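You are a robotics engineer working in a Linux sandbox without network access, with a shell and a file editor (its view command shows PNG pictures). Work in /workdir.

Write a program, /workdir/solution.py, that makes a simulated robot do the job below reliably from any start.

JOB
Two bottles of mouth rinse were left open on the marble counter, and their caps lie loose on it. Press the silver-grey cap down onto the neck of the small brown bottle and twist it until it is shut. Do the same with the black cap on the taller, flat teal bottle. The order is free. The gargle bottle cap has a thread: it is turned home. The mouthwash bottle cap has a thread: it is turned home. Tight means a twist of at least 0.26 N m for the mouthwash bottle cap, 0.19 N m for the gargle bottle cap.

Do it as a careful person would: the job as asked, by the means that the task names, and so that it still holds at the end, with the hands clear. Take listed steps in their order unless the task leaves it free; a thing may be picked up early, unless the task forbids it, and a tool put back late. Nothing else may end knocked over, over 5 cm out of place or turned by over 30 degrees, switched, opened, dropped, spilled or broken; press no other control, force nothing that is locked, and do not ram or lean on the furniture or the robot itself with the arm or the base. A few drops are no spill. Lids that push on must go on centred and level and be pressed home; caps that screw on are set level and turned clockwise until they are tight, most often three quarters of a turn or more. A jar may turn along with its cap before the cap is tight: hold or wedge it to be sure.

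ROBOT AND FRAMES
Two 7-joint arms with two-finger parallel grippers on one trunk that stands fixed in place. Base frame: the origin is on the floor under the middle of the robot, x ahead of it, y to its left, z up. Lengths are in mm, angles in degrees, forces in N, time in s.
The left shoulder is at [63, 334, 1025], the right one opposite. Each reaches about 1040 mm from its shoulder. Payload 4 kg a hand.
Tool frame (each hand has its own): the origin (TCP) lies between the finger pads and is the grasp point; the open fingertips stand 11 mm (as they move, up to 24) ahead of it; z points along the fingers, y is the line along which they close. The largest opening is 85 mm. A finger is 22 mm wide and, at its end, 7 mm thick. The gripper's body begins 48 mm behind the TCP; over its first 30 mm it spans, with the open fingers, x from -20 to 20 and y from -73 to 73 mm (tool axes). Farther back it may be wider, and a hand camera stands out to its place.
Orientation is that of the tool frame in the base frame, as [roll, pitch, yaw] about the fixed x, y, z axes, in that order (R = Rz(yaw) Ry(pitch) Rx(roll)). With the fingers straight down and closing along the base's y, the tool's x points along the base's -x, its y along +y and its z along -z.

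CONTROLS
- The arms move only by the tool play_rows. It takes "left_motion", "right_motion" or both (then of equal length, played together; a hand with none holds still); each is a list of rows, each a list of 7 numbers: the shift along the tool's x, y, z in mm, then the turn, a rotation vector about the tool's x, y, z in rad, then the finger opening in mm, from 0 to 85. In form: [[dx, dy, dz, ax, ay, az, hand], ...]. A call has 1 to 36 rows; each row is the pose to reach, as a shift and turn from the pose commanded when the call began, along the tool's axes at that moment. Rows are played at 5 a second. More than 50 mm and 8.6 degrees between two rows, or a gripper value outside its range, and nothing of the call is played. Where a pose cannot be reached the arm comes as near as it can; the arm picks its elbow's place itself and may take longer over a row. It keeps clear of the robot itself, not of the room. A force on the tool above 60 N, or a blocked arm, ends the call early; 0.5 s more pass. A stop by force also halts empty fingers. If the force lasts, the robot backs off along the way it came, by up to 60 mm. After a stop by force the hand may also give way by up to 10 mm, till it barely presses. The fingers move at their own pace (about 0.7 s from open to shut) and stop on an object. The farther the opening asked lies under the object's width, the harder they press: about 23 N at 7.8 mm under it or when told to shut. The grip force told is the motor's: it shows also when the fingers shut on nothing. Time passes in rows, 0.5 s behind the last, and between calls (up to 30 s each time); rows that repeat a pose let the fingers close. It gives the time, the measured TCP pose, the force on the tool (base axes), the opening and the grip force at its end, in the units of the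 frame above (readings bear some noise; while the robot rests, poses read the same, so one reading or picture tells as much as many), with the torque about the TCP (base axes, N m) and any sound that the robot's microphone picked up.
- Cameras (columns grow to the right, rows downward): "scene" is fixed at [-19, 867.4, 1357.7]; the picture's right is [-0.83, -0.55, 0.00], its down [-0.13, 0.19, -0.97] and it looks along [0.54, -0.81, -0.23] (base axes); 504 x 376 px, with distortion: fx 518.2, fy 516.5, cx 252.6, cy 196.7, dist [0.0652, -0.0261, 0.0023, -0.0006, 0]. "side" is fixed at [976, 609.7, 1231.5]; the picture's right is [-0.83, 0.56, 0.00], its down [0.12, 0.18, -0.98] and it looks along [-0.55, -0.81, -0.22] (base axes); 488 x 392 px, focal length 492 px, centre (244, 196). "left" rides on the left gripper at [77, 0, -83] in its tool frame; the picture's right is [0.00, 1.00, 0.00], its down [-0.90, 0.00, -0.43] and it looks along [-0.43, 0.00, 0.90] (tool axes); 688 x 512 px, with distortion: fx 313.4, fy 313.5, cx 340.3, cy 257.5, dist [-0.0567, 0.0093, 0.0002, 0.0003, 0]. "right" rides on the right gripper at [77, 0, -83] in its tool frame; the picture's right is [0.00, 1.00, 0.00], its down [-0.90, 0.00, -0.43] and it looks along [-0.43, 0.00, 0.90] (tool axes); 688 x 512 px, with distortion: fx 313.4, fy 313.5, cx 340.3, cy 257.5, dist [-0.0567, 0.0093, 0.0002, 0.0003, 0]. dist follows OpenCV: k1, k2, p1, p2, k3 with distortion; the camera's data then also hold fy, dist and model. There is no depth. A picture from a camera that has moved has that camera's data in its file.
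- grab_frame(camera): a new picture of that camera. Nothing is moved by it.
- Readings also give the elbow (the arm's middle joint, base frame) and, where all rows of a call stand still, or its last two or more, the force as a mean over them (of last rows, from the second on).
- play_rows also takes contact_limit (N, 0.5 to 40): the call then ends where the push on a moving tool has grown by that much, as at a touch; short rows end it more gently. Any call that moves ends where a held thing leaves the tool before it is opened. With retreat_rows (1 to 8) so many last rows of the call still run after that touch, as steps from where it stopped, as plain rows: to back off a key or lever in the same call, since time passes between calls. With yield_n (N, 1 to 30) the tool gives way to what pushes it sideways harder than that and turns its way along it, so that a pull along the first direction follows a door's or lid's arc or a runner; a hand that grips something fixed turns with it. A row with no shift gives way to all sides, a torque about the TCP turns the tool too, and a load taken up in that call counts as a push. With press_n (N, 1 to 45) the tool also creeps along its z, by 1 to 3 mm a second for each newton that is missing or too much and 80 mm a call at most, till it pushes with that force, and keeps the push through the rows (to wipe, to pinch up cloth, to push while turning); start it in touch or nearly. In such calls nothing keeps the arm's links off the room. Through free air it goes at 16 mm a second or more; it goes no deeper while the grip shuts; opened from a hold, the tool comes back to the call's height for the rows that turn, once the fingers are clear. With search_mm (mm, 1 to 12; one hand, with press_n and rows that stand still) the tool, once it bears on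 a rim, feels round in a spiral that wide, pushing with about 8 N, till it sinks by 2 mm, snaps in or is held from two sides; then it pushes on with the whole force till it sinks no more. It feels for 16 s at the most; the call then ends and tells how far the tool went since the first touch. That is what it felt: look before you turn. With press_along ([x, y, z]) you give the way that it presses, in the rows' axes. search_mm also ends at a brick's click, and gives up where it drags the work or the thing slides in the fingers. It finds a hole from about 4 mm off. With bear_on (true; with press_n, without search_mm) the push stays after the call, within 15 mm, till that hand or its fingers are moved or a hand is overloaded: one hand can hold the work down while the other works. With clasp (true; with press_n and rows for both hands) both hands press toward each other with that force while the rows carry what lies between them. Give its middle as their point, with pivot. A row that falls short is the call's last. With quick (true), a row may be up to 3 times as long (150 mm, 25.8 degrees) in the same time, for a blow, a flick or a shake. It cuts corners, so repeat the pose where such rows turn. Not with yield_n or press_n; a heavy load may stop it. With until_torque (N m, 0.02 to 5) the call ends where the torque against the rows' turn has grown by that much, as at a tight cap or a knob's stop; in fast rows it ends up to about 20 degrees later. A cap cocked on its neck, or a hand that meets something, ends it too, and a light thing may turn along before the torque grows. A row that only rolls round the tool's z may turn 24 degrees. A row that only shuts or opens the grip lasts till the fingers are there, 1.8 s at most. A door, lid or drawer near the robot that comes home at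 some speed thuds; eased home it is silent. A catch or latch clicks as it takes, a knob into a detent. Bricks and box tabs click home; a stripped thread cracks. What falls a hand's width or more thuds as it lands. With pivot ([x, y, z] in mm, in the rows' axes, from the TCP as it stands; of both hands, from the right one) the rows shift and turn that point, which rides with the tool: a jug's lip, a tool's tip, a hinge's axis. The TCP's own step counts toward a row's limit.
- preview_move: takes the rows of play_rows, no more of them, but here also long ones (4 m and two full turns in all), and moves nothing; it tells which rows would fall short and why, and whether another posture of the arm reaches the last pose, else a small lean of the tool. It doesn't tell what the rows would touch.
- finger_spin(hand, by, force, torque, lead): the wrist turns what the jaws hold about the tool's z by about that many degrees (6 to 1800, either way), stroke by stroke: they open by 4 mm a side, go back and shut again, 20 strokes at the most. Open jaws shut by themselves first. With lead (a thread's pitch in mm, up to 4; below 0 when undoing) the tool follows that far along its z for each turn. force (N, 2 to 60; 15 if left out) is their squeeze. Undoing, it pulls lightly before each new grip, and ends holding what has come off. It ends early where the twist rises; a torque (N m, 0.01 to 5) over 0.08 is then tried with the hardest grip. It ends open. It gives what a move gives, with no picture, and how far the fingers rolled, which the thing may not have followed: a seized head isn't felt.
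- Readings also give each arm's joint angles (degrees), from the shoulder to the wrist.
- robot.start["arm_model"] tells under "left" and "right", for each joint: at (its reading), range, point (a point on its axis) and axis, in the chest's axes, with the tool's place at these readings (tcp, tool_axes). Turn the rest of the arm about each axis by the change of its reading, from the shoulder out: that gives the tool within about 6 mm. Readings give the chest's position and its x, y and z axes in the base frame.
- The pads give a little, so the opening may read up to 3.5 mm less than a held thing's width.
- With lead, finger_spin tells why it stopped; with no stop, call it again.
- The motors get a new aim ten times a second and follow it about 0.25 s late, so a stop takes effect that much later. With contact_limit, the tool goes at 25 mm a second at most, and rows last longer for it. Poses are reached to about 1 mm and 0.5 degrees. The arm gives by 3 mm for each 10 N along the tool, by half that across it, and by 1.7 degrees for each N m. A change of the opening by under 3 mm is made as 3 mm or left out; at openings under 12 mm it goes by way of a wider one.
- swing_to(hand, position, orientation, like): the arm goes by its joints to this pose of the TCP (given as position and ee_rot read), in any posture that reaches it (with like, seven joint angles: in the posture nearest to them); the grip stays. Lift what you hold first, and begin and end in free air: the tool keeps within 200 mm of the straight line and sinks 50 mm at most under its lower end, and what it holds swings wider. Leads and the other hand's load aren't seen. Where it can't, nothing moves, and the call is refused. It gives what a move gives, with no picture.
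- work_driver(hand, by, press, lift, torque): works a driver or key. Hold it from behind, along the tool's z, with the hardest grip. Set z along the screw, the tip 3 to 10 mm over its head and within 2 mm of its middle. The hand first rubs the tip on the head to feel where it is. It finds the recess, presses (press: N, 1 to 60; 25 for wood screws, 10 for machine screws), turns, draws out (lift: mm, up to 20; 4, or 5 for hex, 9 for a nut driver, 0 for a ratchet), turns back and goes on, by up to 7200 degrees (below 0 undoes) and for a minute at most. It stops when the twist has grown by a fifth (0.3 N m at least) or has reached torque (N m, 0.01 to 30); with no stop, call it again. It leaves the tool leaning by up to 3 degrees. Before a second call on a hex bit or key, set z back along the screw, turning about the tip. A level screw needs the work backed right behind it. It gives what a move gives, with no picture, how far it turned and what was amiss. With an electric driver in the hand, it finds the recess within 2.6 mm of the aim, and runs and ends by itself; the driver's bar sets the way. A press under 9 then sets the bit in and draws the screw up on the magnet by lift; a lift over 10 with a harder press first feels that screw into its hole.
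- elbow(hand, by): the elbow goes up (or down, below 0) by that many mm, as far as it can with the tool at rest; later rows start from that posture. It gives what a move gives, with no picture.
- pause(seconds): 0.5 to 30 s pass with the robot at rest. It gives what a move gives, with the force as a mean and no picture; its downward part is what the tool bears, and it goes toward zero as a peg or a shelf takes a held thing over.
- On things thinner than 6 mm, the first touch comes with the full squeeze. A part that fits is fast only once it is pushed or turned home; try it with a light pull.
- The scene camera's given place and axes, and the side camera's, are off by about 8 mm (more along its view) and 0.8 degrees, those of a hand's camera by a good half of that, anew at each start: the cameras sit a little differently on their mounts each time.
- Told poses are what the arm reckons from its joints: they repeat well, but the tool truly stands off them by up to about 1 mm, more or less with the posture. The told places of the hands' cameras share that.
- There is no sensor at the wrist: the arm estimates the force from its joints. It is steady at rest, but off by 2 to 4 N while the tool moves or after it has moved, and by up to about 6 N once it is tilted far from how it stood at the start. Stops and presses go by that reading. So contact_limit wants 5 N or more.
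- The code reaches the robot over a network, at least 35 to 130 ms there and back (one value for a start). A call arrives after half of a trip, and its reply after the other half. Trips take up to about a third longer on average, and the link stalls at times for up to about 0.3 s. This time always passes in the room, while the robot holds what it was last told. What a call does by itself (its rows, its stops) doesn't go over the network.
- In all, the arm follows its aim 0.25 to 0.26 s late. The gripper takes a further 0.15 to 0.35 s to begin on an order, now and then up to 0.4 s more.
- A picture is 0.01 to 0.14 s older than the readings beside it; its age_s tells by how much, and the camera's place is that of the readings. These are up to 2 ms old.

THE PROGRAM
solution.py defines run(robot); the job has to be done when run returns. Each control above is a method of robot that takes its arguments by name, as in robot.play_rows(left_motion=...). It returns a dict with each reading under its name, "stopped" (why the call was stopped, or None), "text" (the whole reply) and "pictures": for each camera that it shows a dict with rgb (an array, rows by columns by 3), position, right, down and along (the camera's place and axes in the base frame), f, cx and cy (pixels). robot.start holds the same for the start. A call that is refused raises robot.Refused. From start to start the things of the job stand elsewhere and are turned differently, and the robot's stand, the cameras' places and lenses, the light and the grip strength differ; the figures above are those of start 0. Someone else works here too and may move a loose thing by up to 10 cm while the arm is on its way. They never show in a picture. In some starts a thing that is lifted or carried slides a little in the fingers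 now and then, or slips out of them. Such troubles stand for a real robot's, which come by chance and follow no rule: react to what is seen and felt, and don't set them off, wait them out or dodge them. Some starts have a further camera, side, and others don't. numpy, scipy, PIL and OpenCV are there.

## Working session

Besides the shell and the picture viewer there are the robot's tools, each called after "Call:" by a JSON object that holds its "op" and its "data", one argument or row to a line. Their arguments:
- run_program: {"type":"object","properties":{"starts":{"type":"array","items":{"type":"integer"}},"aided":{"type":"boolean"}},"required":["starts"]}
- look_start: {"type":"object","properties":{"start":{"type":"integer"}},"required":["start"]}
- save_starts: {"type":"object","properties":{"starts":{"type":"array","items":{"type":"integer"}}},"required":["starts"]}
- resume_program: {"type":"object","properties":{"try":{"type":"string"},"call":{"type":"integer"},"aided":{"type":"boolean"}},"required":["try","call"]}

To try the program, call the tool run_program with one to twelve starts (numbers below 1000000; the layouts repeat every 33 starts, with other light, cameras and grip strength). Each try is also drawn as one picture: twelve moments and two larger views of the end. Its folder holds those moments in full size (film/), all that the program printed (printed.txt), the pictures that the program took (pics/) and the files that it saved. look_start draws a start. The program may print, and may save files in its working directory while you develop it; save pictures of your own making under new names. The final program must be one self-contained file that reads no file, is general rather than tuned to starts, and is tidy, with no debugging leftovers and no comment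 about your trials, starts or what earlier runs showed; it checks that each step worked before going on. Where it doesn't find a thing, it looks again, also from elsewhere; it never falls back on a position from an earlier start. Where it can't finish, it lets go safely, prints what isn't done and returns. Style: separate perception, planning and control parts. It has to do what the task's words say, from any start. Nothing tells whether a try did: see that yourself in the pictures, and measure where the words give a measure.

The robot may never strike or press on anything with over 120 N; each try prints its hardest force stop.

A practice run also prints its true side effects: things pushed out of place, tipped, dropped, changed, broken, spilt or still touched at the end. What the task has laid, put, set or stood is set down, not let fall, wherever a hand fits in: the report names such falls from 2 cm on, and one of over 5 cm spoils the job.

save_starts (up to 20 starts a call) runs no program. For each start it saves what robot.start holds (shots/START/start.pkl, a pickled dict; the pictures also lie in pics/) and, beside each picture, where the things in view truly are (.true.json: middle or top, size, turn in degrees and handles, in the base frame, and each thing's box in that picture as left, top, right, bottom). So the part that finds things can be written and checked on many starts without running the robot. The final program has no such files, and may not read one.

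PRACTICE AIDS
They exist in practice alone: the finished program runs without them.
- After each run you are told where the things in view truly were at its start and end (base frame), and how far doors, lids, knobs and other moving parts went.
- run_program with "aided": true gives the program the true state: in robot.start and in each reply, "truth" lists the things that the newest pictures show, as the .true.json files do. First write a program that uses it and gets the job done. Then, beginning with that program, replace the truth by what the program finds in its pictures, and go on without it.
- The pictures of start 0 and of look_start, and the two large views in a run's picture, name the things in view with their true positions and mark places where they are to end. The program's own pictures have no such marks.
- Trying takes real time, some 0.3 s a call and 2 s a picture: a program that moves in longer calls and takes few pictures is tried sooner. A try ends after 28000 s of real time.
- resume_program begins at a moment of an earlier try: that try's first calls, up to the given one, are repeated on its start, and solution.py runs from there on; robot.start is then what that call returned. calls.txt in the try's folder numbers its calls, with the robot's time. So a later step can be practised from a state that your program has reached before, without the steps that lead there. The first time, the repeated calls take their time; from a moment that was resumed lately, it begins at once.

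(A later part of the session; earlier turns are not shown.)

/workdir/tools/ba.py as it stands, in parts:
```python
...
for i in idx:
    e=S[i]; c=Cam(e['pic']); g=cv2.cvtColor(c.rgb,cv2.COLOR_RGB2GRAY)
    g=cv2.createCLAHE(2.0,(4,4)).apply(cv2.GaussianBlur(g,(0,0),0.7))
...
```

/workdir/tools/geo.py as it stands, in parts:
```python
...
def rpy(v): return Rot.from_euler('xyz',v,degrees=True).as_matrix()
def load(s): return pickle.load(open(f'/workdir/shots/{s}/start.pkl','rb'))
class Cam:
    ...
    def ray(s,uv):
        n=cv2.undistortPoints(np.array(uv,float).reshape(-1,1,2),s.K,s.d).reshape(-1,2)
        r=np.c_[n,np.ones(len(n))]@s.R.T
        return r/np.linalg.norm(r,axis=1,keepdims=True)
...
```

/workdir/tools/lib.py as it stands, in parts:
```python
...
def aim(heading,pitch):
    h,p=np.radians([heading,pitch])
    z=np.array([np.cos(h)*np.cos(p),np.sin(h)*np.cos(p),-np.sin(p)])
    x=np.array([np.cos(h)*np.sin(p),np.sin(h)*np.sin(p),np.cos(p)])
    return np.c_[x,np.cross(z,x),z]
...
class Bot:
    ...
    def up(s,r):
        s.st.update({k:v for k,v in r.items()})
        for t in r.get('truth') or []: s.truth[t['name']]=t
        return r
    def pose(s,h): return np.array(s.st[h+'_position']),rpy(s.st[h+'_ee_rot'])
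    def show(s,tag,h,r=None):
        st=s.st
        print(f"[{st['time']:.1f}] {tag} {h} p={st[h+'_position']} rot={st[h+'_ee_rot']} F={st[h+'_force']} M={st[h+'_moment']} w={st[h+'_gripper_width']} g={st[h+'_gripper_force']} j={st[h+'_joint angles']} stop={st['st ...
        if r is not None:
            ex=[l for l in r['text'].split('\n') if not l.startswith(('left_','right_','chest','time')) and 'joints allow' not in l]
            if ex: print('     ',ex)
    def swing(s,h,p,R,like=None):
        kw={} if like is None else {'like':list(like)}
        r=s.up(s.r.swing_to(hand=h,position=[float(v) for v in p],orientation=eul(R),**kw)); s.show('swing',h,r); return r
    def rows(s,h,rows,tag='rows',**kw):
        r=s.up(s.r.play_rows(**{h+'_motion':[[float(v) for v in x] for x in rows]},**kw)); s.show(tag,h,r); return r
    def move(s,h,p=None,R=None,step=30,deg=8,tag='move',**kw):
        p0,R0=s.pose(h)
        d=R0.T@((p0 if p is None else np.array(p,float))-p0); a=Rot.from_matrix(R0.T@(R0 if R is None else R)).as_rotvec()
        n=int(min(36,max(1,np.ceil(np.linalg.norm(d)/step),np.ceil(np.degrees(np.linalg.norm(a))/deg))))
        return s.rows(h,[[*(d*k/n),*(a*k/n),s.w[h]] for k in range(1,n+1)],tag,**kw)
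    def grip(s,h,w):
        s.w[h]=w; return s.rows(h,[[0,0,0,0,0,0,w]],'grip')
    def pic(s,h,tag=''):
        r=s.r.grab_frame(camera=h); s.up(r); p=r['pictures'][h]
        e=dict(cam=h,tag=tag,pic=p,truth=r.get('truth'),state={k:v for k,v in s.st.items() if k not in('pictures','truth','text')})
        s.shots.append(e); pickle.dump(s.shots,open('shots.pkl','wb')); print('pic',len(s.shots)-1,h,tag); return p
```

Call:
{"op": "resume_program", "data": {
  "try": "005_start1",
  "call": 53,
  "aided": true
}}

```text
start 1: the program ran to its end; ended at 108 s after 14 calls; force stops 0; side effects: gargle is still touched; gargle/cap is still touched; picture: runs/006_start1/film.png
truly, at the start (base frame, mm): gargle bottle middle [741.0, 80.0, 904.0], turned 149.0 degrees; mouthwash bottle middle [729.0, -41.0, 945.0], turned -2.0 degrees; gargle bottle cap middle [660.0, 170.0, 860.0], turned 180.0 degrees; heated roller middle [750.0, 225.0, 881.0], turned 180.0 degrees; mouthwash bottle cap middle [650.0, -170.0, 860.0], turned 180.0 degrees
truly, at the end (base frame, mm): gargle bottle middle [598.0, 40.0, 904.0], turned 141.0 degrees; mouthwash bottle middle [729.0, -41.0, 945.0], turned -2.0 degrees; gargle bottle cap middle [598.0, 40.0, 970.0], turned 74.0 degrees; mouthwash bottle cap middle [650.0, -170.0, 860.0], turned 180.0 degrees; heated roller middle [750.0, 225.0, 881.0], turned 180.0 degrees; nail care drawer middle [748.0, -10.0, 698.0], slid to 0.0 (shut 0.0, open 320.0); roller case button middle [892.0, 115.0, 892.0], slid to -0.0 (shut 0.0, open 2.0); facial steamer switch middle [929.0, -85.0, 875.0], turned to -7.0 degrees (shut -7.0, open 7.0); straightener arm middle [816.0, -265.0, 897.0], turned to 9.0 degrees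 (shut 0.0, open 9.0); hair straightener middle [823.0, -265.0, 861.0], turned -90.0 degrees; face towel middle [712.0, 403.0, 853.0], its own corners [[613.0, 506.0, 853.0], [607.0, 309.0, 853.0], [806.0, 302.0, 853.0], [812.0, 500.0, 853.0]], 100% lying open; heated roller case middle [955.0, 185.0, 894.0], turned -90.0 degrees; roller case lid middle [968.0, 185.0, 960.0], turned to -0.0 degrees (shut 0.0, open 100.0); facial steamer middle [986.0, -55.0, 965.0], turned -90.0 degrees; roller drawer middle [740.0, -10.0, 486.0], slid to 0.0 (shut 0.0, open 320.0)
truly, parts that move: developer bottle pump slides from 0 (shut) to 12 (open) mm: -0 at the start, -0 to -0 on the way, -0 at the end; straightener arm turns from 0 (shut) to 9 (open) degrees: 9 at the start, 9 to 9 on the way, 9 at the end; roller case button slides from 0 (shut) to 2 (open) mm: -0 at the start, -0 to -0 on the way, -0 at the end; facial steamer switch turns from -7 (shut) to 7 (open) degrees: -7 at the start, -7 to -7 on the way, -7 at the end; nail care drawer slides from 0 (shut) to 320 (open) mm: 0 at the start, 0 to 0 on the way, 0 at the end; roller case lid turns from 0 (shut) to 100 (open) degrees: -0 at the start, -0 to -0 on the way, -0 at the end; wax warmer dial turns from 0 (shut) to 180 (open) degrees: 0 at the start, 0 to 0 on the way, 0 at the end; roller drawer slides from 0 (shut) to 320 (open) mm: 0 at the start, 0 to 0 on the way, 0 at the end
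179.7, 0.0, 130.0] F=[0.4, -0.3, -0.2] M=[-0.03, -0.01, 0.0] w=33.3 g=30.6 j=[17.1, 47.8, -32.1, 46.3, -156.5, -90.5, 10.3] stop=None
pic 0 right 
    [('gargle bottle cap', [598.0, 40.0, 988.0], -99.0, 0), ('gargle bottle', [598.0, 41.0, 904.0], 140.0, 0)] [-2.9, -4.3, -0.9] [0.15, -0.13, 0.23]
[95.2] press left p=[597.1, 41.0, 989.2] rot=[179.8, 0.2, 130.0] F=[-1.6, 1.2, 8.8] M=[-0.18, 0.15, 0.11] w=33.3 g=31.2 j=[16.3, 48.0, -32.4, 49.3, -156.3, -87.5, 9.6] stop=None
pic 1 right 
    [('gargle bottle cap', [598.0, 40.0, 971.0], -99.0, 0), ('gargle bottle', [598.0, 40.0, 904.0], 140.0, 0)] [-0.6, -5.5, -1.4] [0.14, -0.15, 0.2]
[97.8] press left p=[597.1, 41.0, 989.2] rot=[179.8, 0.2, 130.0] F=[-1.3, 0.9, 7.4] M=[-0.19, 0.13, 0.12] w=33.3 g=30.6 j=[16.3, 48.1, -32.5, 49.3, -156.3, -87.5, 9.6] stop=None
pic 2 right 
    [('gargle bottle cap', [598.0, 40.0, 971.0], -99.0, 0), ('gargle bottle', [598.0, 40.0, 904.0], 140.0, 0)] [-0.5, -5.6, -1.5] [0.15, -0.16, 0.22]
[100.9] turn left p=[598.0, 41.6, 988.5] rot=[179.7, 0.3, 70.6] F=[0.4, -0.2, 8.2] M=[0.01, 0.21, 0.15] w=33.3 g=30.9 j=[12.1, 50.9, -45.7, 49.2, -146.4, -89.7, 64.5] stop=None
pic 3 right 
    [('gargle bottle cap', [598.0, 41.0, 971.0], -159.0, 0), ('gargle bottle', [598.0, 41.0, 904.0], 140.0, 0)] [-0.9, -4.8, -2.0] [0.23, -0.3, 0.16]
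[104.0] turn left p=[598.3, 40.7, 987.8] rot=[179.8, 0.0, 10.4] F=[0.7, -1.3, 7.1] M=[-0.11, 0.03, 0.22] w=33.3 g=31.1 j=[9.7, 54.3, -57.3, 48.5, -136.9, -93.2, 120.7] stop=None
pic 4 right 
    [('gargle bottle cap', [597.0, 41.0, 970.0], 141.0, 0), ('gargle bottle', [598.0, 41.0, 904.0], 140.0, 0)] [-1.2, -4.8, -1.7] [0.16, -0.34, 0.34]
[107.0] turn left p=[597.9, 40.0, 986.8] rot=[179.9, -0.4, -49.7] F=[1.6, -2.4, 8.6] M=[-0.01, 0.12, 0.08] w=33.3 g=31.2 j=[7.6, 58.3, -70.0, 48.7, -126.4, -97.0, 176.7] stop=None
pic 5 right 
    [('gargle bottle cap', [597.0, 41.0, 969.0], 81.0, 0), ('gargle bottle', [598.0, 41.0, 904.0], 140.0, 0)] [-1.4, -3.3, -0.8] [0.09, -0.23, 0.28]
[108.1] turn left p=[597.0, 41.5, 982.8] rot=[179.8, 0.6, -55.6] F=[-0.3, 1.0, 0.0] M=[0.05, 0.27, -0.02] w=33.3 g=30.7 j=[7.4, 68.3, -95.9, 48.1, -103.1, -109.2, 176.9] stop=None
      ['left hand out of reach, approached as far as the arm can: row 2 (row 2: joint 7 at its end (1 is at the shoulder); short by 0.0 mm and 4.0 degrees)']
pic 6 right 
    [('gargle bottle cap', [598.0, 40.0, 970.0], 74.0, 1), ('gargle bottle', [598.0, 40.0, 904.0], 141.0, 1)] [-1.0, -4.1, -1.1] [0.1, -0.02, 0.22]
```

```bash
cd /workdir; cat runs/006_start1/calls.txt | tail -8; cat > tools/e4.py <<'EOF'
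def run(robot):
    b=Bot(robot)
    L,H='left','right'
    def tr():
        b.pic(H); print('   ',[(k,b.truth[k]['centre'],b.truth[k]['yaw'],b.truth[k]['tilt']) for k in('gargle bottle cap','gargle bottle')], b.st['right_force'],b.st['right_moment'])
    b.grip(L,48)
    p,R=b.pose(L)
    b.move(L,[597.5,41,986.5],aim(130,90)); b.grip(L,0); tr()
    for i in range(12):
        r=b.rows(L,[[0,0,0,0,0,np.radians(3*k),0] for k in range(1,6)],'turn',press_n=8); 
        b.up(robot.pause(seconds=0.5)); print('      Mz',b.st['left_moment'][2],b.st['right_moment'][2]); tr()
EOF
cat tools/lib.py tools/e4.py > solution.py
```

```text
60 100.9 s play_rows
61 101.0 s grab_frame
62 104.0 s play_rows
63 104.0 s grab_frame
64 107.0 s play_rows
65 107.1 s grab_frame
66 108.1 s play_rows
67 108.2 s grab_frame
```

Call:
{"op": "resume_program", "data": {
  "try": "006_start1",
  "call": 64,
  "aided": true
}}

```text
start 1: the program ran to its end; ended at 149 s after 40 calls; force stops 0; side effects: gargle is still touched; gargle/cap is still touched; picture: runs/007_start1/film.png
truly, at the start (base frame, mm): gargle bottle middle [741.0, 80.0, 904.0], turned 149.0 degrees; mouthwash bottle middle [729.0, -41.0, 945.0], turned -2.0 degrees; gargle bottle cap middle [660.0, 170.0, 860.0], turned 180.0 degrees; heated roller middle [750.0, 225.0, 881.0], turned 180.0 degrees; mouthwash bottle cap middle [650.0, -170.0, 860.0], turned 180.0 degrees
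truly, at the end (base frame, mm): gargle bottle middle [597.0, 42.0, 904.0], turned 140.0 degrees; mouthwash bottle middle [729.0, -41.0, 945.0], turned -2.0 degrees; gargle bottle cap middle [597.0, 42.0, 968.0], turned -10.0 degrees; mouthwash bottle cap middle [650.0, -170.0, 860.0], turned 180.0 degrees; heated roller middle [750.0, 225.0, 881.0], turned 180.0 degrees; nail care drawer middle [748.0, -10.0, 698.0], slid to 0.0 (shut 0.0, open 320.0); roller case button middle [892.0, 115.0, 892.0], slid to -0.0 (shut 0.0, open 2.0); facial steamer switch middle [929.0, -85.0, 875.0], turned to -7.0 degrees (shut -7.0, open 7.0); straightener arm middle [816.0, -265.0, 897.0], turned to 9.0 degrees (shut 0.0, open 9.0); hair straightener middle [823.0, -265.0, 861.0], turned -90.0 degrees; face towel middle [712.0, 403.0, 853.0], its own corners [[613.0, 506.0, 853.0], [607.0, 309.0, 853.0], [806.0, 302.0, 853.0], [812.0, 500.0, 853.0]], 100% lying open; heated roller case middle [955.0, 185.0, 894.0], turned -90.0 degrees; roller case lid middle [968.0, 185.0, 960.0], turned to -0.0 degrees (shut 0.0, open 100.0); facial steamer middle [986.0, -55.0, 965.0], turned -90.0 degrees; straightener heat switch middle [859.0, -284.0, 859.0], slid to 0.0 (shut 0.0, open 20.0); roller drawer middle [740.0, -10.0, 486.0], slid to 0.0 (shut 0.0, open 320.0)
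truly, parts that move: nail care drawer slides from 0 (shut) to 320 (open) mm: 0 at the start, 0 to 0 on the way, 0 at the end; roller case button slides from 0 (shut) to 2 (open) mm: -0 at the start, -0 to -0 on the way, -0 at the end; facial steamer switch turns from -7 (shut) to 7 (open) degrees: -7 at the start, -7 to -7 on the way, -7 at the end; straightener arm turns from 0 (shut) to 9 (open) degrees: 9 at the start, 9 to 9 on the way, 9 at the end; roller case lid turns from 0 (shut) to 100 (open) degrees: -0 at the start, -0 to -0 on the way, -0 at the end; straightener heat switch slides from 0 (shut) to 20 (open) mm: 0 at the start, 0 to 0 on the way, 0 at the end; roller drawer slides from 0 (shut) to 320 (open) mm: 0 at the start, 0 to 0 on the way, 0 at the end
t=[179.9, -0.6, 40.7] F=[1.3, -1.6, 7.4] M=[-0.25, -0.07, 0.5] w=33.6 g=30.6 j=[9.3, 54.8, -58.4, 49.9, -135.2, -92.5, 89.3] stop=None
      Mz 0.49 -0.15
pic 6 right 
    [('gargle bottle cap', [597.0, 41.0, 968.0], -8.0, 0), ('gargle bottle', [597.0, 41.0, 904.0], 140.0, 0)] [-3.8, -2.1, -0.3] [0.05, -0.28, -0.15]
[134.2] turn left p=[600.1, 42.5, 980.4] rot=[179.6, -0.7, 26.3] F=[3.2, -1.4, 7.8] M=[-0.15, -0.1, 0.6] w=33.9 g=31.2 j=[8.4, 55.4, -61.1, 50.4, -133.2, -92.6, 102.9] stop=None
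      Mz 0.61 -0.2
pic 7 right 
    [('gargle bottle cap', [597.0, 41.0, 968.0], -10.0, 0), ('gargle bottle', [597.0, 41.0, 904.0], 140.0, 0)] [-4.1, -2.5, -1.0] [0.16, -0.39, -0.2]
[137.0] turn left p=[598.5, 41.4, 980.2] rot=[179.8, -0.6, 11.5] F=[1.7, -1.8, 9.6] M=[-0.17, -0.18, 0.76] w=33.6 g=30.3 j=[8.0, 56.3, -63.6, 50.4, -131.2, -93.5, 116.7] stop=None
      Mz 0.78 -0.43
pic 8 right 
    [('gargle bottle cap', [597.0, 41.0, 968.0], -11.0, 0), ('gargle bottle', [597.0, 41.0, 904.0], 140.0, 0)] [-3.5, -1.6, -1.5] [0.21, -0.31, -0.43]
[139.7] turn left p=[599.4, 41.1, 980.4] rot=[-179.9, -0.8, -4.4] F=[2.0, -2.8, 6.9] M=[-0.1, -0.3, 0.61] w=33.6 g=30.5 j=[7.8, 57.1, -66.1, 50.2, -128.9, -94.5, 131.8] stop=None
      Mz 0.6 -0.12
pic 9 right 
    [('gargle bottle cap', [597.0, 41.0, 968.0], -10.0, 0), ('gargle bottle', [597.0, 41.0, 904.0], 140.0, 0)] [-2.5, -0.6, -1.6] [0.19, -0.39, -0.12]
[142.4] turn left p=[597.7, 41.0, 980.0] rot=[-179.8, -0.7, -18.7] F=[0.8, -3.7, 7.6] M=[0.01, 0.09, 0.78] w=33.6 g=30.8 j=[7.3, 57.8, -68.4, 50.6, -127.2, -95.2, 145.2] stop=None
      Mz 0.79 -0.36
pic 10 right 
    [('gargle bottle cap', [597.0, 41.0, 968.0], -11.0, 0), ('gargle bottle', [597.0, 41.0, 904.0], 140.0, 0)] [-2.1, -0.2, -1.5] [0.18, -0.33, -0.36]
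[145.2] turn left p=[597.5, 40.8, 980.4] rot=[180.0, -0.6, -34.4] F=[0.8, -2.6, 8.4] M=[-0.3, 0.06, 0.59] w=33.3 g=30.7 j=[6.9, 58.7, -70.9, 50.5, -125.4, -96.0, 160.3] stop=None
      Mz 0.59 -0.23
pic 11 right 
    [('gargle bottle cap', [597.0, 41.0, 968.0], -10.0, 0), ('gargle bottle', [597.0, 41.0, 904.0], 140.0, 0)] [-2.4, -0.5, -1.7] [0.19, -0.39, -0.23]
[147.9] turn left p=[598.4, 39.9, 980.4] rot=[-179.6, -0.6, -49.2] F=[1.6, -3.9, 8.4] M=[-0.25, -0.03, 0.64] w=33.9 g=30.8 j=[6.8, 59.5, -73.0, 50.3, -123.4, -96.9, 174.5] stop=None
      Mz 0.65 -0.18
pic 12 right 
    [('gargle bottle cap', [597.0, 42.0, 968.0], -10.0, 0), ('gargle bottle', [597.0, 42.0, 904.0], 140.0, 0)] [-1.9, -1.1, -2.0] [0.26, -0.45, -0.18]
```

```bash
cd /workdir; grep -v "^pic" runs/007_start1/printed.txt | sed "s/M=.*w=/w=/; s/j=.*stop/stop/; s/('gargle bottle/(/g" | cut -c1-150 | head -28
```

```text
[108.6] grip left p=[597.9, 40.1, 987.0] rot=[179.8, -0.3, -49.7] F=[0.4, -0.9, 0.3] w=47.9 g=0.0 stop=None
[113.9] move left p=[597.0, 42.2, 981.0] rot=[179.7, -0.3, 129.9] F=[-0.4, -0.5, 1.1] w=47.9 g=0.0 stop=None
[115.8] grip left p=[596.7, 41.9, 981.6] rot=[179.8, -0.3, 129.9] F=[-1.3, -1.4, 1.4] w=33.3 g=30.8 stop=None
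    [( cap', [598.0, 41.0, 969.0], 81.0, 0), (', [598.0, 41.0, 904.0], 141.0, 0)] [-1.3, -3.3, -0.5] [0.16, -0.13, 0.3]
[117.5] turn left p=[596.9, 42.1, 981.4] rot=[179.7, -0.1, 115.1] F=[-2.0, 0.4, 8.3] w=33.3 g=30.4 stop=None
      Mz 0.03 0.27
    [( cap', [598.0, 41.0, 969.0], 66.0, 0), (', [598.0, 41.0, 904.0], 141.0, 0)] [-1.0, -3.4, -0.5] [0.2, -0.19, 0.27]
[120.2] turn left p=[597.3, 42.2, 981.2] rot=[179.7, -0.2, 100.2] F=[-1.1, -0.4, 7.8] w=33.3 g=31.3 stop=None
      Mz 0.09 0.27
    [( cap', [598.0, 41.0, 969.0], 51.0, 0), (', [598.0, 41.0, 904.0], 141.0, 0)] [-0.8, -3.7, -0.5] [0.17, -0.18, 0.27]
[122.9] turn left p=[597.6, 42.1, 981.0] rot=[179.6, -0.3, 85.1] F=[-0.2, 1.1, 8.2] w=33.3 g=30.6 stop=None
      Mz 0.12 0.25
    [( cap', [598.0, 41.0, 969.0], 36.0, 0), (', [598.0, 41.0, 904.0], 141.0, 0)] [-1.2, -3.7, -0.4] [0.18, -0.18, 0.25]
[125.7] turn left p=[597.9, 41.9, 980.8] rot=[179.7, -0.5, 70.1] F=[-0.5, 1.1, 6.4] w=33.3 g=30.8 stop=None
      Mz 0.07 0.26
    [( cap', [598.0, 41.0, 969.0], 21.0, 0), (', [598.0, 41.0, 904.0], 141.0, 0)] [-1.0, -3.6, -0.2] [0.16, -0.13, 0.26]
[128.4] turn left p=[598.0, 41.8, 980.6] rot=[179.7, -0.4, 55.7] F=[0.1, -1.6, 8.7] w=33.3 g=31.1 stop=None
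      Mz 0.22 -0.03
    [( cap', [597.0, 41.0, 969.0], 7.0, 0), (', [598.0, 41.0, 904.0], 140.0, 0)] [-2.2, -2.9, 0.0] [0.17, -0.16, -0.03]
[131.4] turn left p=[598.3, 41.5, 980.7] rot=[179.9, -0.6, 40.7] F=[1.3, -1.6, 7.4] w=33.6 g=30.6 stop=None
      Mz 0.49 -0.15
    [( cap', [597.0, 41.0, 968.0], -8.0, 0), (', [597.0, 41.0, 904.0], 140.0, 0)] [-3.8, -2.1, -0.3] [0.05, -0.28, -0.15]
[134.2] turn left p=[600.1, 42.5, 980.4] rot=[179.6, -0.7, 26.3] F=[3.2, -1.4, 7.8] w=33.9 g=31.2 stop=None
      Mz 0.61 -0.2
    [( cap', [597.0, 41.0, 968.0], -10.0, 0), (', [597.0, 41.0, 904.0], 140.0, 0)] [-4.1, -2.5, -1.0] [0.16, -0.39, -0.2]
[137.0] turn left p=[598.5, 41.4, 980.2] rot=[179.8, -0.6, 11.5] F=[1.7, -1.8, 9.6] w=33.6 g=30.3 stop=None
      Mz 0.78 -0.43
    [( cap', [597.0, 41.0, 968.0], -11.0, 0), (', [597.0, 41.0, 904.0], 140.0, 0)] [-3.5, -1.6, -1.5] [0.21, -0.31, -0.43]
```

```bash
cd /workdir
cat > tools/e4.py <<'EOF'
def run(robot):
    b=Bot(robot)
    L,H='left','right'
    def tr():
        b.pic(H); print('   ',[(b.truth[k]['centre'],b.truth[k]['yaw']) for k in('gargle bottle cap','gargle bottle')], b.st['right_moment'])
    tr()
    for t in (0.3,0.45,0.8,1.2,2.0):
        r=b.up(robot.finger_spin(hand=L,by=360,force=20,torque=t,lead=3)); b.show('spin %s'%t,L,r); tr()
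EOF
cat tools/lib.py tools/e4.py > solution.py
```

```text
(no output)
```

Call:
{"op": "resume_program", "data": {
  "try": "006_start1",
  "call": 60,
  "aided": true
}}

```text
start 1: the program ran to its end; ended at 238 s after 11 calls; force stops 0; side effects: gargle is still touched; picture: runs/008_start1/film.png
truly, at the start (base frame, mm): gargle bottle middle [741.0, 80.0, 904.0], turned 149.0 degrees; mouthwash bottle middle [729.0, -41.0, 945.0], turned -2.0 degrees; gargle bottle cap middle [660.0, 170.0, 860.0], turned 180.0 degrees; heated roller middle [750.0, 225.0, 881.0], turned 180.0 degrees; mouthwash bottle cap middle [650.0, -170.0, 860.0], turned 180.0 degrees
truly, at the end (base frame, mm): gargle bottle middle [598.0, 41.0, 904.0], turned 142.0 degrees; mouthwash bottle middle [729.0, -41.0, 945.0], turned -2.0 degrees; gargle bottle cap middle [598.0, 41.0, 968.0], turned -8.0 degrees; mouthwash bottle cap middle [650.0, -170.0, 860.0], turned 180.0 degrees; heated roller middle [750.0, 225.0, 881.0], turned 180.0 degrees; nail care drawer middle [748.0, -10.0, 698.0], slid to 0.0 (shut 0.0, open 320.0); roller case button middle [892.0, 115.0, 892.0], slid to -0.0 (shut 0.0, open 2.0); facial steamer switch middle [929.0, -85.0, 875.0], turned to -7.0 degrees (shut -7.0, open 7.0); straightener arm middle [816.0, -265.0, 897.0], turned to 9.0 degrees (shut 0.0, open 9.0); hair straightener middle [823.0, -265.0, 861.0], turned -90.0 degrees; face towel middle [712.0, 403.0, 853.0], its own corners [[613.0, 506.0, 853.0], [607.0, 309.0, 853.0], [806.0, 302.0, 853.0], [812.0, 500.0, 853.0]], 100% lying open; heated roller case middle [955.0, 185.0, 894.0], turned -90.0 degrees; roller case lid middle [968.0, 185.0,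 960.0], turned to -0.0 degrees (shut 0.0, open 100.0); facial steamer middle [986.0, -55.0, 965.0], turned -90.0 degrees; straightener heat switch middle [859.0, -284.0, 859.0], slid to 0.0 (shut 0.0, open 20.0); roller drawer middle [740.0, -10.0, 486.0], slid to 0.0 (shut 0.0, open 320.0)
truly, parts that move: nail care drawer slides from 0 (shut) to 320 (open) mm: 0 at the start, 0 to 0 on the way, 0 at the end; roller case button slides from 0 (shut) to 2 (open) mm: -0 at the start, -0 to -0 on the way, -0 at the end; facial steamer switch turns from -7 (shut) to 7 (open) degrees: -7 at the start, -7 to -7 on the way, -7 at the end; straightener arm turns from 0 (shut) to 9 (open) degrees: 9 at the start, 9 to 9 on the way, 9 at the end; roller case lid turns from 0 (shut) to 100 (open) degrees: -0 at the start, -0 to -0 on the way, -0 at the end; straightener heat switch slides from 0 (shut) to 20 (open) mm: 0 at the start, 0 to 0 on the way, 0 at the end; roller drawer slides from 0 (shut) to 320 (open) mm: 0 at the start, 0 to 0 on the way, 0 at the end
pic 0 right 
    [([598.0, 41.0, 971.0], -159.0), ([598.0, 41.0, 904.0], 140.0)] [0.23, -0.3, 0.16]
[129.3] spin 0.3 left p=[597.3, 40.8, 986.5] rot=[179.8, -0.1, 101.3] F=[-1.2, -1.4, 0.4] M=[0.12, -0.31, 0.05] w=49.3 g=0.1 j=[11.9, 51.8, -48.4, 48.9, -143.8, -90.7, 32.6] stop=the twist at the wrist rose to the torque asked for
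      ['fingers rolled: 190.0', 'strokes: 4', 'stopped: the twist at the wrist rose to the torque asked for']
pic 1 right 
    [([598.0, 41.0, 968.0], -9.0), ([598.0, 41.0, 904.0], 141.0)] [0.33, -0.27, 0.18]
[142.4] spin 0.45 left p=[597.4, 41.2, 986.7] rot=[-179.9, -0.2, 91.1] F=[-0.5, -0.6, 1.2] M=[-0.11, -0.06, 0.03] w=50.1 g=0.0 j=[11.4, 52.6, -50.5, 48.4, -142.1, -91.7, 42.2] stop=the twist at the wrist rose to the torque asked for
      ['fingers rolled: 2.0', 'strokes: 2', 'stopped: the twist at the wrist rose to the torque asked for']
pic 2 right 
    [([598.0, 41.0, 968.0], -9.0), ([598.0, 41.0, 904.0], 141.0)] [0.33, -0.05, 0.35]
[173.3] spin 0.8 left p=[597.0, 41.0, 986.1] rot=[179.9, -0.3, 127.4] F=[0.7, -1.2, 1.3] M=[0.05, 0.06, -0.03] w=49.3 g=0.0 j=[11.9, 52.1, -48.6, 48.4, -143.6, -91.3, 6.5] stop=the twist at the wrist rose to the torque asked for
      ['fingers rolled: 126.0', 'strokes: 4', 'stopped: the twist at the wrist rose to the torque asked for']
pic 3 right 
    [([598.0, 41.0, 968.0], -9.0), ([598.0, 41.0, 904.0], 141.0)] [0.23, -0.26, 0.3]
[205.0] spin 1.2 left p=[598.6, 39.6, 987.1] rot=[-180.0, -0.2, 123.4] F=[-0.4, 0.3, 0.0] M=[-0.03, -0.1, 0.06] w=50.1 g=0.1 j=[11.2, 53.3, -52.6, 47.9, -140.3, -92.5, 9.3] stop=it turns too hard, or the strokes slip, at about 0.77 N m
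      ['fingers rolled: 166.0', 'strokes: 4', 'stopped: it turns too hard, or the strokes slip, at about 0.77 N m']
pic 4 right 
    [([598.0, 41.0, 968.0], -8.0), ([598.0, 41.0, 904.0], 141.0)] [0.29, -0.17, 0.16]
[238.3] spin 2.0 left p=[598.4, 39.8, 986.7] rot=[-179.7, -0.4, 124.6] F=[-0.4, 0.0, -0.2] M=[0.02, -0.19, 0.18] w=49.3 g=0.0 j=[10.8, 54.2, -55.0, 47.4, -138.6, -93.5, 7.5] stop=None
      ['fingers rolled: 360.0', 'strokes: 4']
pic 5 right 
    [([598.0, 41.0, 968.0], -8.0), ([598.0, 41.0, 904.0], 142.0)] [0.36, -0.2, 0.37]
```

```bash
cd /workdir
cat > tools/e4.py <<'EOF'
def run(robot):
    b=Bot(robot)
    L,H='left','right'
    def tr():
        b.pic(H); print('   ',[(b.truth[k]['centre'],b.truth[k]['yaw'],b.truth[k]['tilt']) for k in('gargle bottle cap','gargle bottle')], b.st['right_force'])
    b.show=lambda tag,h,r=None: print(tag,b.st[h+'_position'],b.st[h+'_force'],b.st['stopped'],[l for l in r['text'].split('\n') if not l.startswith(('left','right','chest','time'))]) if tag!='move' else None
    R=aim(130,90)
    for off in ((0,1.5),(0,2.5),(0,3.5),(2.5,0),(3.5,0),(5,0)):
        t=np.array([597.5,41,1004])+R[:,0]*off[0]+R[:,1]*off[1]
        b.move(L,t,R); b.move(L,t,R); print(off); tr()
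        b.rows(L,[[0,0,0,0,0,0,0]]*12,'press',press_n=8); tr()
        b.rows(L,[[0,0,-5*k,0,0,0,0] for k in range(1,5)],'up')
EOF
cat tools/lib.py tools/e4.py > solution.py
```

```text
(no output)
```

Call:
{"op": "resume_program", "data": {
  "try": "005_start1",
  "call": 53,
  "aided": true
}}

```text
start 1: the program ran to its end; ended at 128 s after 36 calls; force stops 0; side effects: gargle is still touched; gargle/cap is still touched; picture: runs/009_start1/film.png
truly, at the start (base frame, mm): gargle bottle middle [741.0, 80.0, 904.0], turned 149.0 degrees; mouthwash bottle middle [729.0, -41.0, 945.0], turned -2.0 degrees; gargle bottle cap middle [660.0, 170.0, 860.0], turned 180.0 degrees; heated roller middle [750.0, 225.0, 881.0], turned 180.0 degrees; mouthwash bottle cap middle [650.0, -170.0, 860.0], turned 180.0 degrees
truly, at the end (base frame, mm): gargle bottle middle [598.0, 41.0, 904.0], turned 141.0 degrees; mouthwash bottle middle [729.0, -41.0, 945.0], turned -2.0 degrees; gargle bottle cap middle [596.0, 45.0, 983.0], turned -99.0 degrees; mouthwash bottle cap middle [650.0, -170.0, 860.0], turned 180.0 degrees; heated roller middle [750.0, 225.0, 881.0], turned 180.0 degrees; nail care drawer middle [748.0, -10.0, 698.0], slid to 0.0 (shut 0.0, open 320.0); roller case button middle [892.0, 115.0, 892.0], slid to -0.0 (shut 0.0, open 2.0); facial steamer switch middle [929.0, -85.0, 875.0], turned to -7.0 degrees (shut -7.0, open 7.0); straightener arm middle [816.0, -265.0, 897.0], turned to 9.0 degrees (shut 0.0, open 9.0); hair straightener middle [823.0, -265.0, 861.0], turned -90.0 degrees; face towel middle [712.0, 403.0, 853.0], its own corners [[613.0, 506.0, 853.0], [607.0, 309.0, 853.0], [806.0, 302.0, 853.0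], [812.0, 500.0, 853.0]], 100% lying open; heated roller case middle [955.0, 185.0, 894.0], turned -90.0 degrees; roller case lid middle [968.0, 185.0, 960.0], turned to -0.0 degrees (shut 0.0, open 100.0); facial steamer middle [986.0, -55.0, 965.0], turned -90.0 degrees; straightener heat switch middle [859.0, -284.0, 859.0], slid to 0.0 (shut 0.0, open 20.0); roller drawer middle [740.0, -10.0, 486.0], slid to 0.0 (shut 0.0, open 320.0)
truly, parts that move: nail care drawer slides from 0 (shut) to 320 (open) mm: 0 at the start, 0 to 0 on the way, 0 at the end; roller case button slides from 0 (shut) to 2 (open) mm: -0 at the start, -0 to -0 on the way, -0 at the end; facial steamer switch turns from -7 (shut) to 7 (open) degrees: -7 at the start, -7 to -7 on the way, -7 at the end; straightener arm turns from 0 (shut) to 9 (open) degrees: 9 at the start, 9 to 9 on the way, 9 at the end; roller case lid turns from 0 (shut) to 100 (open) degrees: -0 at the start, -0 to -0 on the way, -0 at the end; straightener heat switch slides from 0 (shut) to 20 (open) mm: 0 at the start, 0 to 0 on the way, 0 at the end; roller drawer slides from 0 (shut) to 320 (open) mm: 0 at the start, 0 to 0 on the way, 0 at the end
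(0, 1.5)
pic 0 right 
    [([599.0, 41.0, 986.0], -99.0, 0), ([598.0, 41.0, 904.0], 140.0, 0)] [-3.0, -4.4, -0.8]
press [597.8, 41.4, 988.9] [-1.4, 0.2, 7.6] None []
pic 1 right 
    [([598.0, 41.0, 972.0], -99.0, 0), ([598.0, 41.0, 904.0], 140.0, 0)] [-0.4, -3.8, -2.6]
up [598.9, 41.2, 1003.9] [0.9, 0.0, 0.4] None []
(0, 2.5)
pic 2 right 
    [([600.0, 42.0, 986.0], -99.0, 0), ([598.0, 41.0, 904.0], 140.0, 0)] [-1.5, -3.1, 0.2]
press [598.6, 41.4, 989.0] [-2.8, 0.3, 7.8] None []
pic 3 right 
    [([599.0, 41.0, 971.0], -99.0, 0), ([599.0, 41.0, 904.0], 140.0, 0)] [-0.6, -5.1, -0.3]
up [600.0, 42.7, 1004.3] [0.2, -0.7, 0.6] None []
(0, 3.5)
pic 4 right 
    [([601.0, 43.0, 986.0], -99.0, 0), ([598.0, 41.0, 904.0], 141.0, 0)] [-1.1, -3.0, 0.5]
press [600.1, 43.4, 985.5] [0.5, -1.1, 8.0] None []
pic 5 right 
    [([601.0, 43.0, 968.0], -99.0, 0), ([598.0, 41.0, 904.0], 141.0, 0)] [-1.1, -2.6, -0.2]
up [600.1, 43.2, 999.1] [-0.4, -0.2, -0.6] None []
(2.5, 0)
pic 6 right 
    [([596.0, 41.0, 987.0], -99.0, 0), ([598.0, 41.0, 904.0], 141.0, 0)] [-1.1, -2.9, 0.2]
press [596.5, 42.3, 989.3] [0.2, 0.6, 8.3] None []
pic 7 right 
    [([597.0, 42.0, 971.0], -99.0, 0), ([598.0, 42.0, 904.0], 141.0, 0)] [-1.6, -2.8, -0.8]
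up [595.3, 41.8, 1004.9] [0.2, 0.4, -0.6] None []
(3.5, 0)
pic 8 right 
    [([596.0, 43.0, 986.0], -99.0, 0), ([598.0, 41.0, 904.0], 141.0, 0)] [-1.3, -3.3, 0.3]
press [595.1, 43.7, 989.4] [0.0, -0.4, 8.2] None []
pic 9 right 
    [([596.0, 43.0, 971.0], -99.0, 0), ([598.0, 41.0, 904.0], 141.0, 0)] [-0.8, -2.3, -0.5]
up [594.8, 44.3, 1004.8] [-0.3, 0.2, 0.1] None []
(5, 0)
pic 10 right 
    [([596.0, 44.0, 987.0], -99.0, 0), ([598.0, 41.0, 904.0], 141.0, 0)] [-1.5, -2.5, -0.1]
press [595.1, 44.8, 985.3] [-0.2, -0.3, 8.7] None []
pic 11 right 
    [([596.0, 44.0, 968.0], -99.0, 1), ([598.0, 41.0, 904.0], 141.0, 0)] [-0.5, -2.1, -1.1]
up [594.5, 45.5, 1000.4] [-1.0, -0.8, 0.4] None []
```

```bash
cd /workdir
cat > tools/f1.py <<'EOF'
import sys; sys.path.insert(0,'tools')
from geo import *; from sheet import sheet
np.set_printoptions(precision=2,suppress=True,linewidth=160)
S=pickle.load(open('runs/003_start0/shots.pkl','rb'))
x=np.load('/tmp/x.npy')
e=S[9]; c=Cam(e['pic']); q=x[:6]
# camera in tool frame
Rc=Rot.from_euler('xyz',[-25.5,0,90],degrees=True).as_matrix()
c.p=np.array([77,0,-83.])+Rc@q[:3]; c.R=Rc@Rot.from_rotvec(np.radians(q[3:])).as_matrix()
def px(u,v): return [u/3+60-1/3,v/3+290-1/3]
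for name,(u,v) in dict(side_tip_out=(358,57),side_tip_in=(395,58),side_rear_out=(173,302),side_rear_in=(236,302),R_tip_out=(1240,56),R_tip_in=(1197,56),R_rear_in=(1338,303),R_rear_out=(1398,301)).items():
    r=c.ray(px(u,v))[0]; print(name,'x=11:',c.p+r*(11-c.p[0])/r[0])
for name,(u,v) in dict(L_tipcorner=(428,60),L_tiplow=(454,165),L_low1=(445,205),L_rearlow=(320,470),L_rearup=(250,303),R_tipcorner=(1170,60),R_tiplow=(1149,170),R_low1=(1158,210),R_rearlow=(1264,468)).items():
    r=c.ray(px(u,v))[0]; y=-42.5 if name[0]=='L' else 42.5; print(name,c.p+r*(y-c.p[1])/r[1])
EOF
python3 tools/f1.py
```

```text
side_tip_out x=11: [ 11.   -49.52   7.57]
side_tip_in x=11: [ 11.   -45.25   7.43]
side_rear_out x=11: [ 11.   -49.39 -26.39]
side_rear_in x=11: [ 11.   -44.24 -26.24]
R_tip_out x=11: [11.   48.72  7.49]
R_tip_in x=11: [11.   43.85  7.57]
R_rear_in x=11: [ 11.    43.48 -26.57]
R_rear_out x=11: [ 11.    48.46 -26.55]
L_tipcorner [  9.51 -42.5    9.2 ]
L_tiplow [ -6.04 -42.5    9.48]
L_low1 [ -8.41 -42.5    5.22]
L_rearlow [ -9.58 -42.5  -26.83]
L_rearup [ 11.71 -42.5  -26.92]
R_tipcorner [ 7.87 42.5  11.28]
R_tiplow [-8.57 42.5  11.17]
R_low1 [-10.63  42.5    6.43]
R_rearlow [-11.01  42.5  -25.99]
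```

```bash
cd /workdir; sed -e "s|e=S\[i\]; c=Cam(e\['pic'\]);|e=S[i]; c=Cam(e['pic']); st=e['state']; T=rpy(st[e['cam']+'_ee_rot']); c.R=T@Rot.from_euler('xyz',[-25.5,0,90],degrees=True).as_matrix(); c.p=st[e['cam']+'_position']+T@np.array([77,0,-83.]);|" -e "s|/tmp/x.npy|/tmp/x2.npy|" tools/ba.py > tools/ba2.py; python3 tools/ba2.py runs/003_start0/shots.pkl 0,1,2,3,4,5,6,7,8,9,10,11,12,13,14 | tail -2
python3 - <<'EOF'
import sys; sys.path.insert(0,'tools')
from geo import *
np.set_printoptions(precision=2,suppress=True,linewidth=160)
S=pickle.load(open('runs/007_start1/shots.pkl','rb'))
for e in S[:8]:
    h=e['cam'];st=e['state'];R=rpy(st[h+'_ee_rot']); c=Cam(e['pic'])
    print(h,st[h+'_position'],c.p,R.T@(c.p-st[h+'_position']),Rot.from_matrix(R.T@c.R).as_euler('xyz',degrees=True),e['pic']['age_s'])
S=pickle.load(open('runs/005_start1/shots.pkl','rb'))
for e in S[:16]:
    h=e['cam'];st=e['state'];R=rpy(st[h+'_ee_rot']); c=Cam(e['pic'])
    print(h,c.p-st[h+'_position']-R@np.array([77,0,-83.]),R.T@(c.p-st[h+'_position']),Rot.from_matrix(R.T@c.R).as_euler('xyz',degrees=True),e['pic']['age_s'])
EOF
```

```text
[ 4.73  2.92  6.72 -0.28  0.36  0.08 -1.45  1.51 11.37 -0.05 -0.13 -0.5 ] 0.47746484336506423
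sd [0.12 0.12 0.12 0.02 0.01 0.01 0.2  0.15 0.19 0.02 0.02 0.02]
right [595.4, 38.2, 895.7] [536.2  -9.6 979.4] [ 76.5   -0.34 -83.32] [-25.42  -0.02  90.05] 0.048
right [595.4, 38.2, 895.7] [536.   -9.6 979.3] [ 76.54  -0.3  -83.33] [-25.45  -0.08  90.05] 0.028
right [595.4, 38.2, 895.7] [536.1  -9.6 979.3] [ 76.54  -0.27 -83.26] [-25.45  -0.06  90.05] 0.045
right [595.4, 38.2, 895.7] [536.   -9.7 979.2] [ 76.43  -0.26 -83.39] [-25.4   -0.07  90.05] 0.048
right [595.4, 38.1, 895.7] [536.   -9.8 979.3] [ 76.52  -0.44 -83.4 ] [-25.39   0.02  90.06] 0.031
right [595.2, 38.1, 895.7] [535.5  -9.3 979.4] [ 76.64  -0.24 -83.32] [-25.4   -0.02  90.04] 0.021
right [595.1, 38.1, 895.7] [535.6  -9.4 979.4] [ 76.78  -0.28 -83.11] [-25.48   0.    90.03] 0.023
right [594.5, 38.2, 895.8] [534.6  -9.3 979.3] [ 76.72  -0.08 -83.25] [-25.48   0.    90.04] 0.047
left [0.13 1.17 0.76] [ 77.47  -1.17 -83.63] [-25.49  -0.09  90.06] 0.053
right [-0.66 -0.03 -0.39] [ 76.29  -0.14 -83.25] [-25.47  -0.05  90.03] 0.025
right [-0.46 -0.09 -0.4 ] [ 76.6    0.1  -83.46] [-25.43  -0.02  90.17] 0.044
left [0.13 1.28 0.27] [ 77.14  -1.25 -83.38] [-25.49  -0.03  90.04] 0.031
left [-0.27  1.3   0.76] [ 77.48  -1.13 -83.92] [-25.46  -0.05  90.07] 0.043
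left [0.23 0.99 0.75] [ 77.66  -1.01 -83.37] [-25.51   0.03  90.07] 0.025
left [0.14 1.22 0.45] [ 77.25  -1.12 -83.62] [-25.55  -0.09  90.04] 0.024
left [0.06 1.27 0.66] [ 77.42  -1.13 -83.77] [-25.45  -0.02  90.03] 0.024
right [-0.19 -0.4  -0.27] [ 76.64   0.19 -83.31] [-25.43  -0.12  90.  ] 0.037
right [-0.26  0.24 -0.78] [ 76.22  -0.36 -82.98] [-25.49  -0.03  90.05] 0.039
right [-0.26 -0.11  0.05] [ 77.03  -0.08 -83.27] [-25.42  -0.03  90.03] 0.037
left [0.18 1.23 0.87] [ 78.15  -0.46 -83.86] [-25.44   0.03  90.04] 0.049
left [0.02 1.15 0.73] [ 78.01  -0.56 -83.74] [-25.39   0.01  89.98] 0.034
left [0.12 0.95 0.73] [ 77.88  -0.37 -83.74] [-25.38   0.03  90.02] 0.025
left [0.38 1.62 0.2 ] [ 78.     1.34 -83.2 ] [-25.4   -0.08  89.96] 0.035
right [-0.37 -0.09  0.05] [ 77.02  -0.17 -83.35] [-25.41  -0.02  90.03] 0.017
```

```bash
cd /workdir; cat > tools/e5.py <<'EOF'
def run(robot):
    b=Bot(robot)
    b.show=lambda tag,h,r=None: print(tag,h,b.st[h+'_joint angles'],b.st['stopped'],[l for l in r['text'].split('\n') if not l.startswith(('left','right','chest','time')) or 'reach' in l])
    def pic(h):
        b.up(robot.pause(seconds=0.5)); b.pic(h,'s')
    for h,sg in(('left',1),('right',-1)):
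        b.swing(h,[480,sg*270,1130],aim(-sg*20,45),like=[0,10,0,100,0,30,0])
    for h,sg in(('left',1),('right',-1)):
        b.move(h,[540,sg*150,1130],aim(-sg*10,40),step=45); pic(h)
        b.move(h,[640,sg*110,1150],aim(0,65),step=45); pic(h)
        b.move(h,[660,sg*290,1150],aim(-sg*60,50),step=45); pic(h)
        b.move(h,[480,sg*270,1130],aim(-sg*20,45),step=45)
EOF
sed "s/; print('pic',len(s.shots)-1,h,tag)//" -i tools/lib.py; cat tools/lib.py tools/e5.py > solution.py
```

```text
(no output)
```

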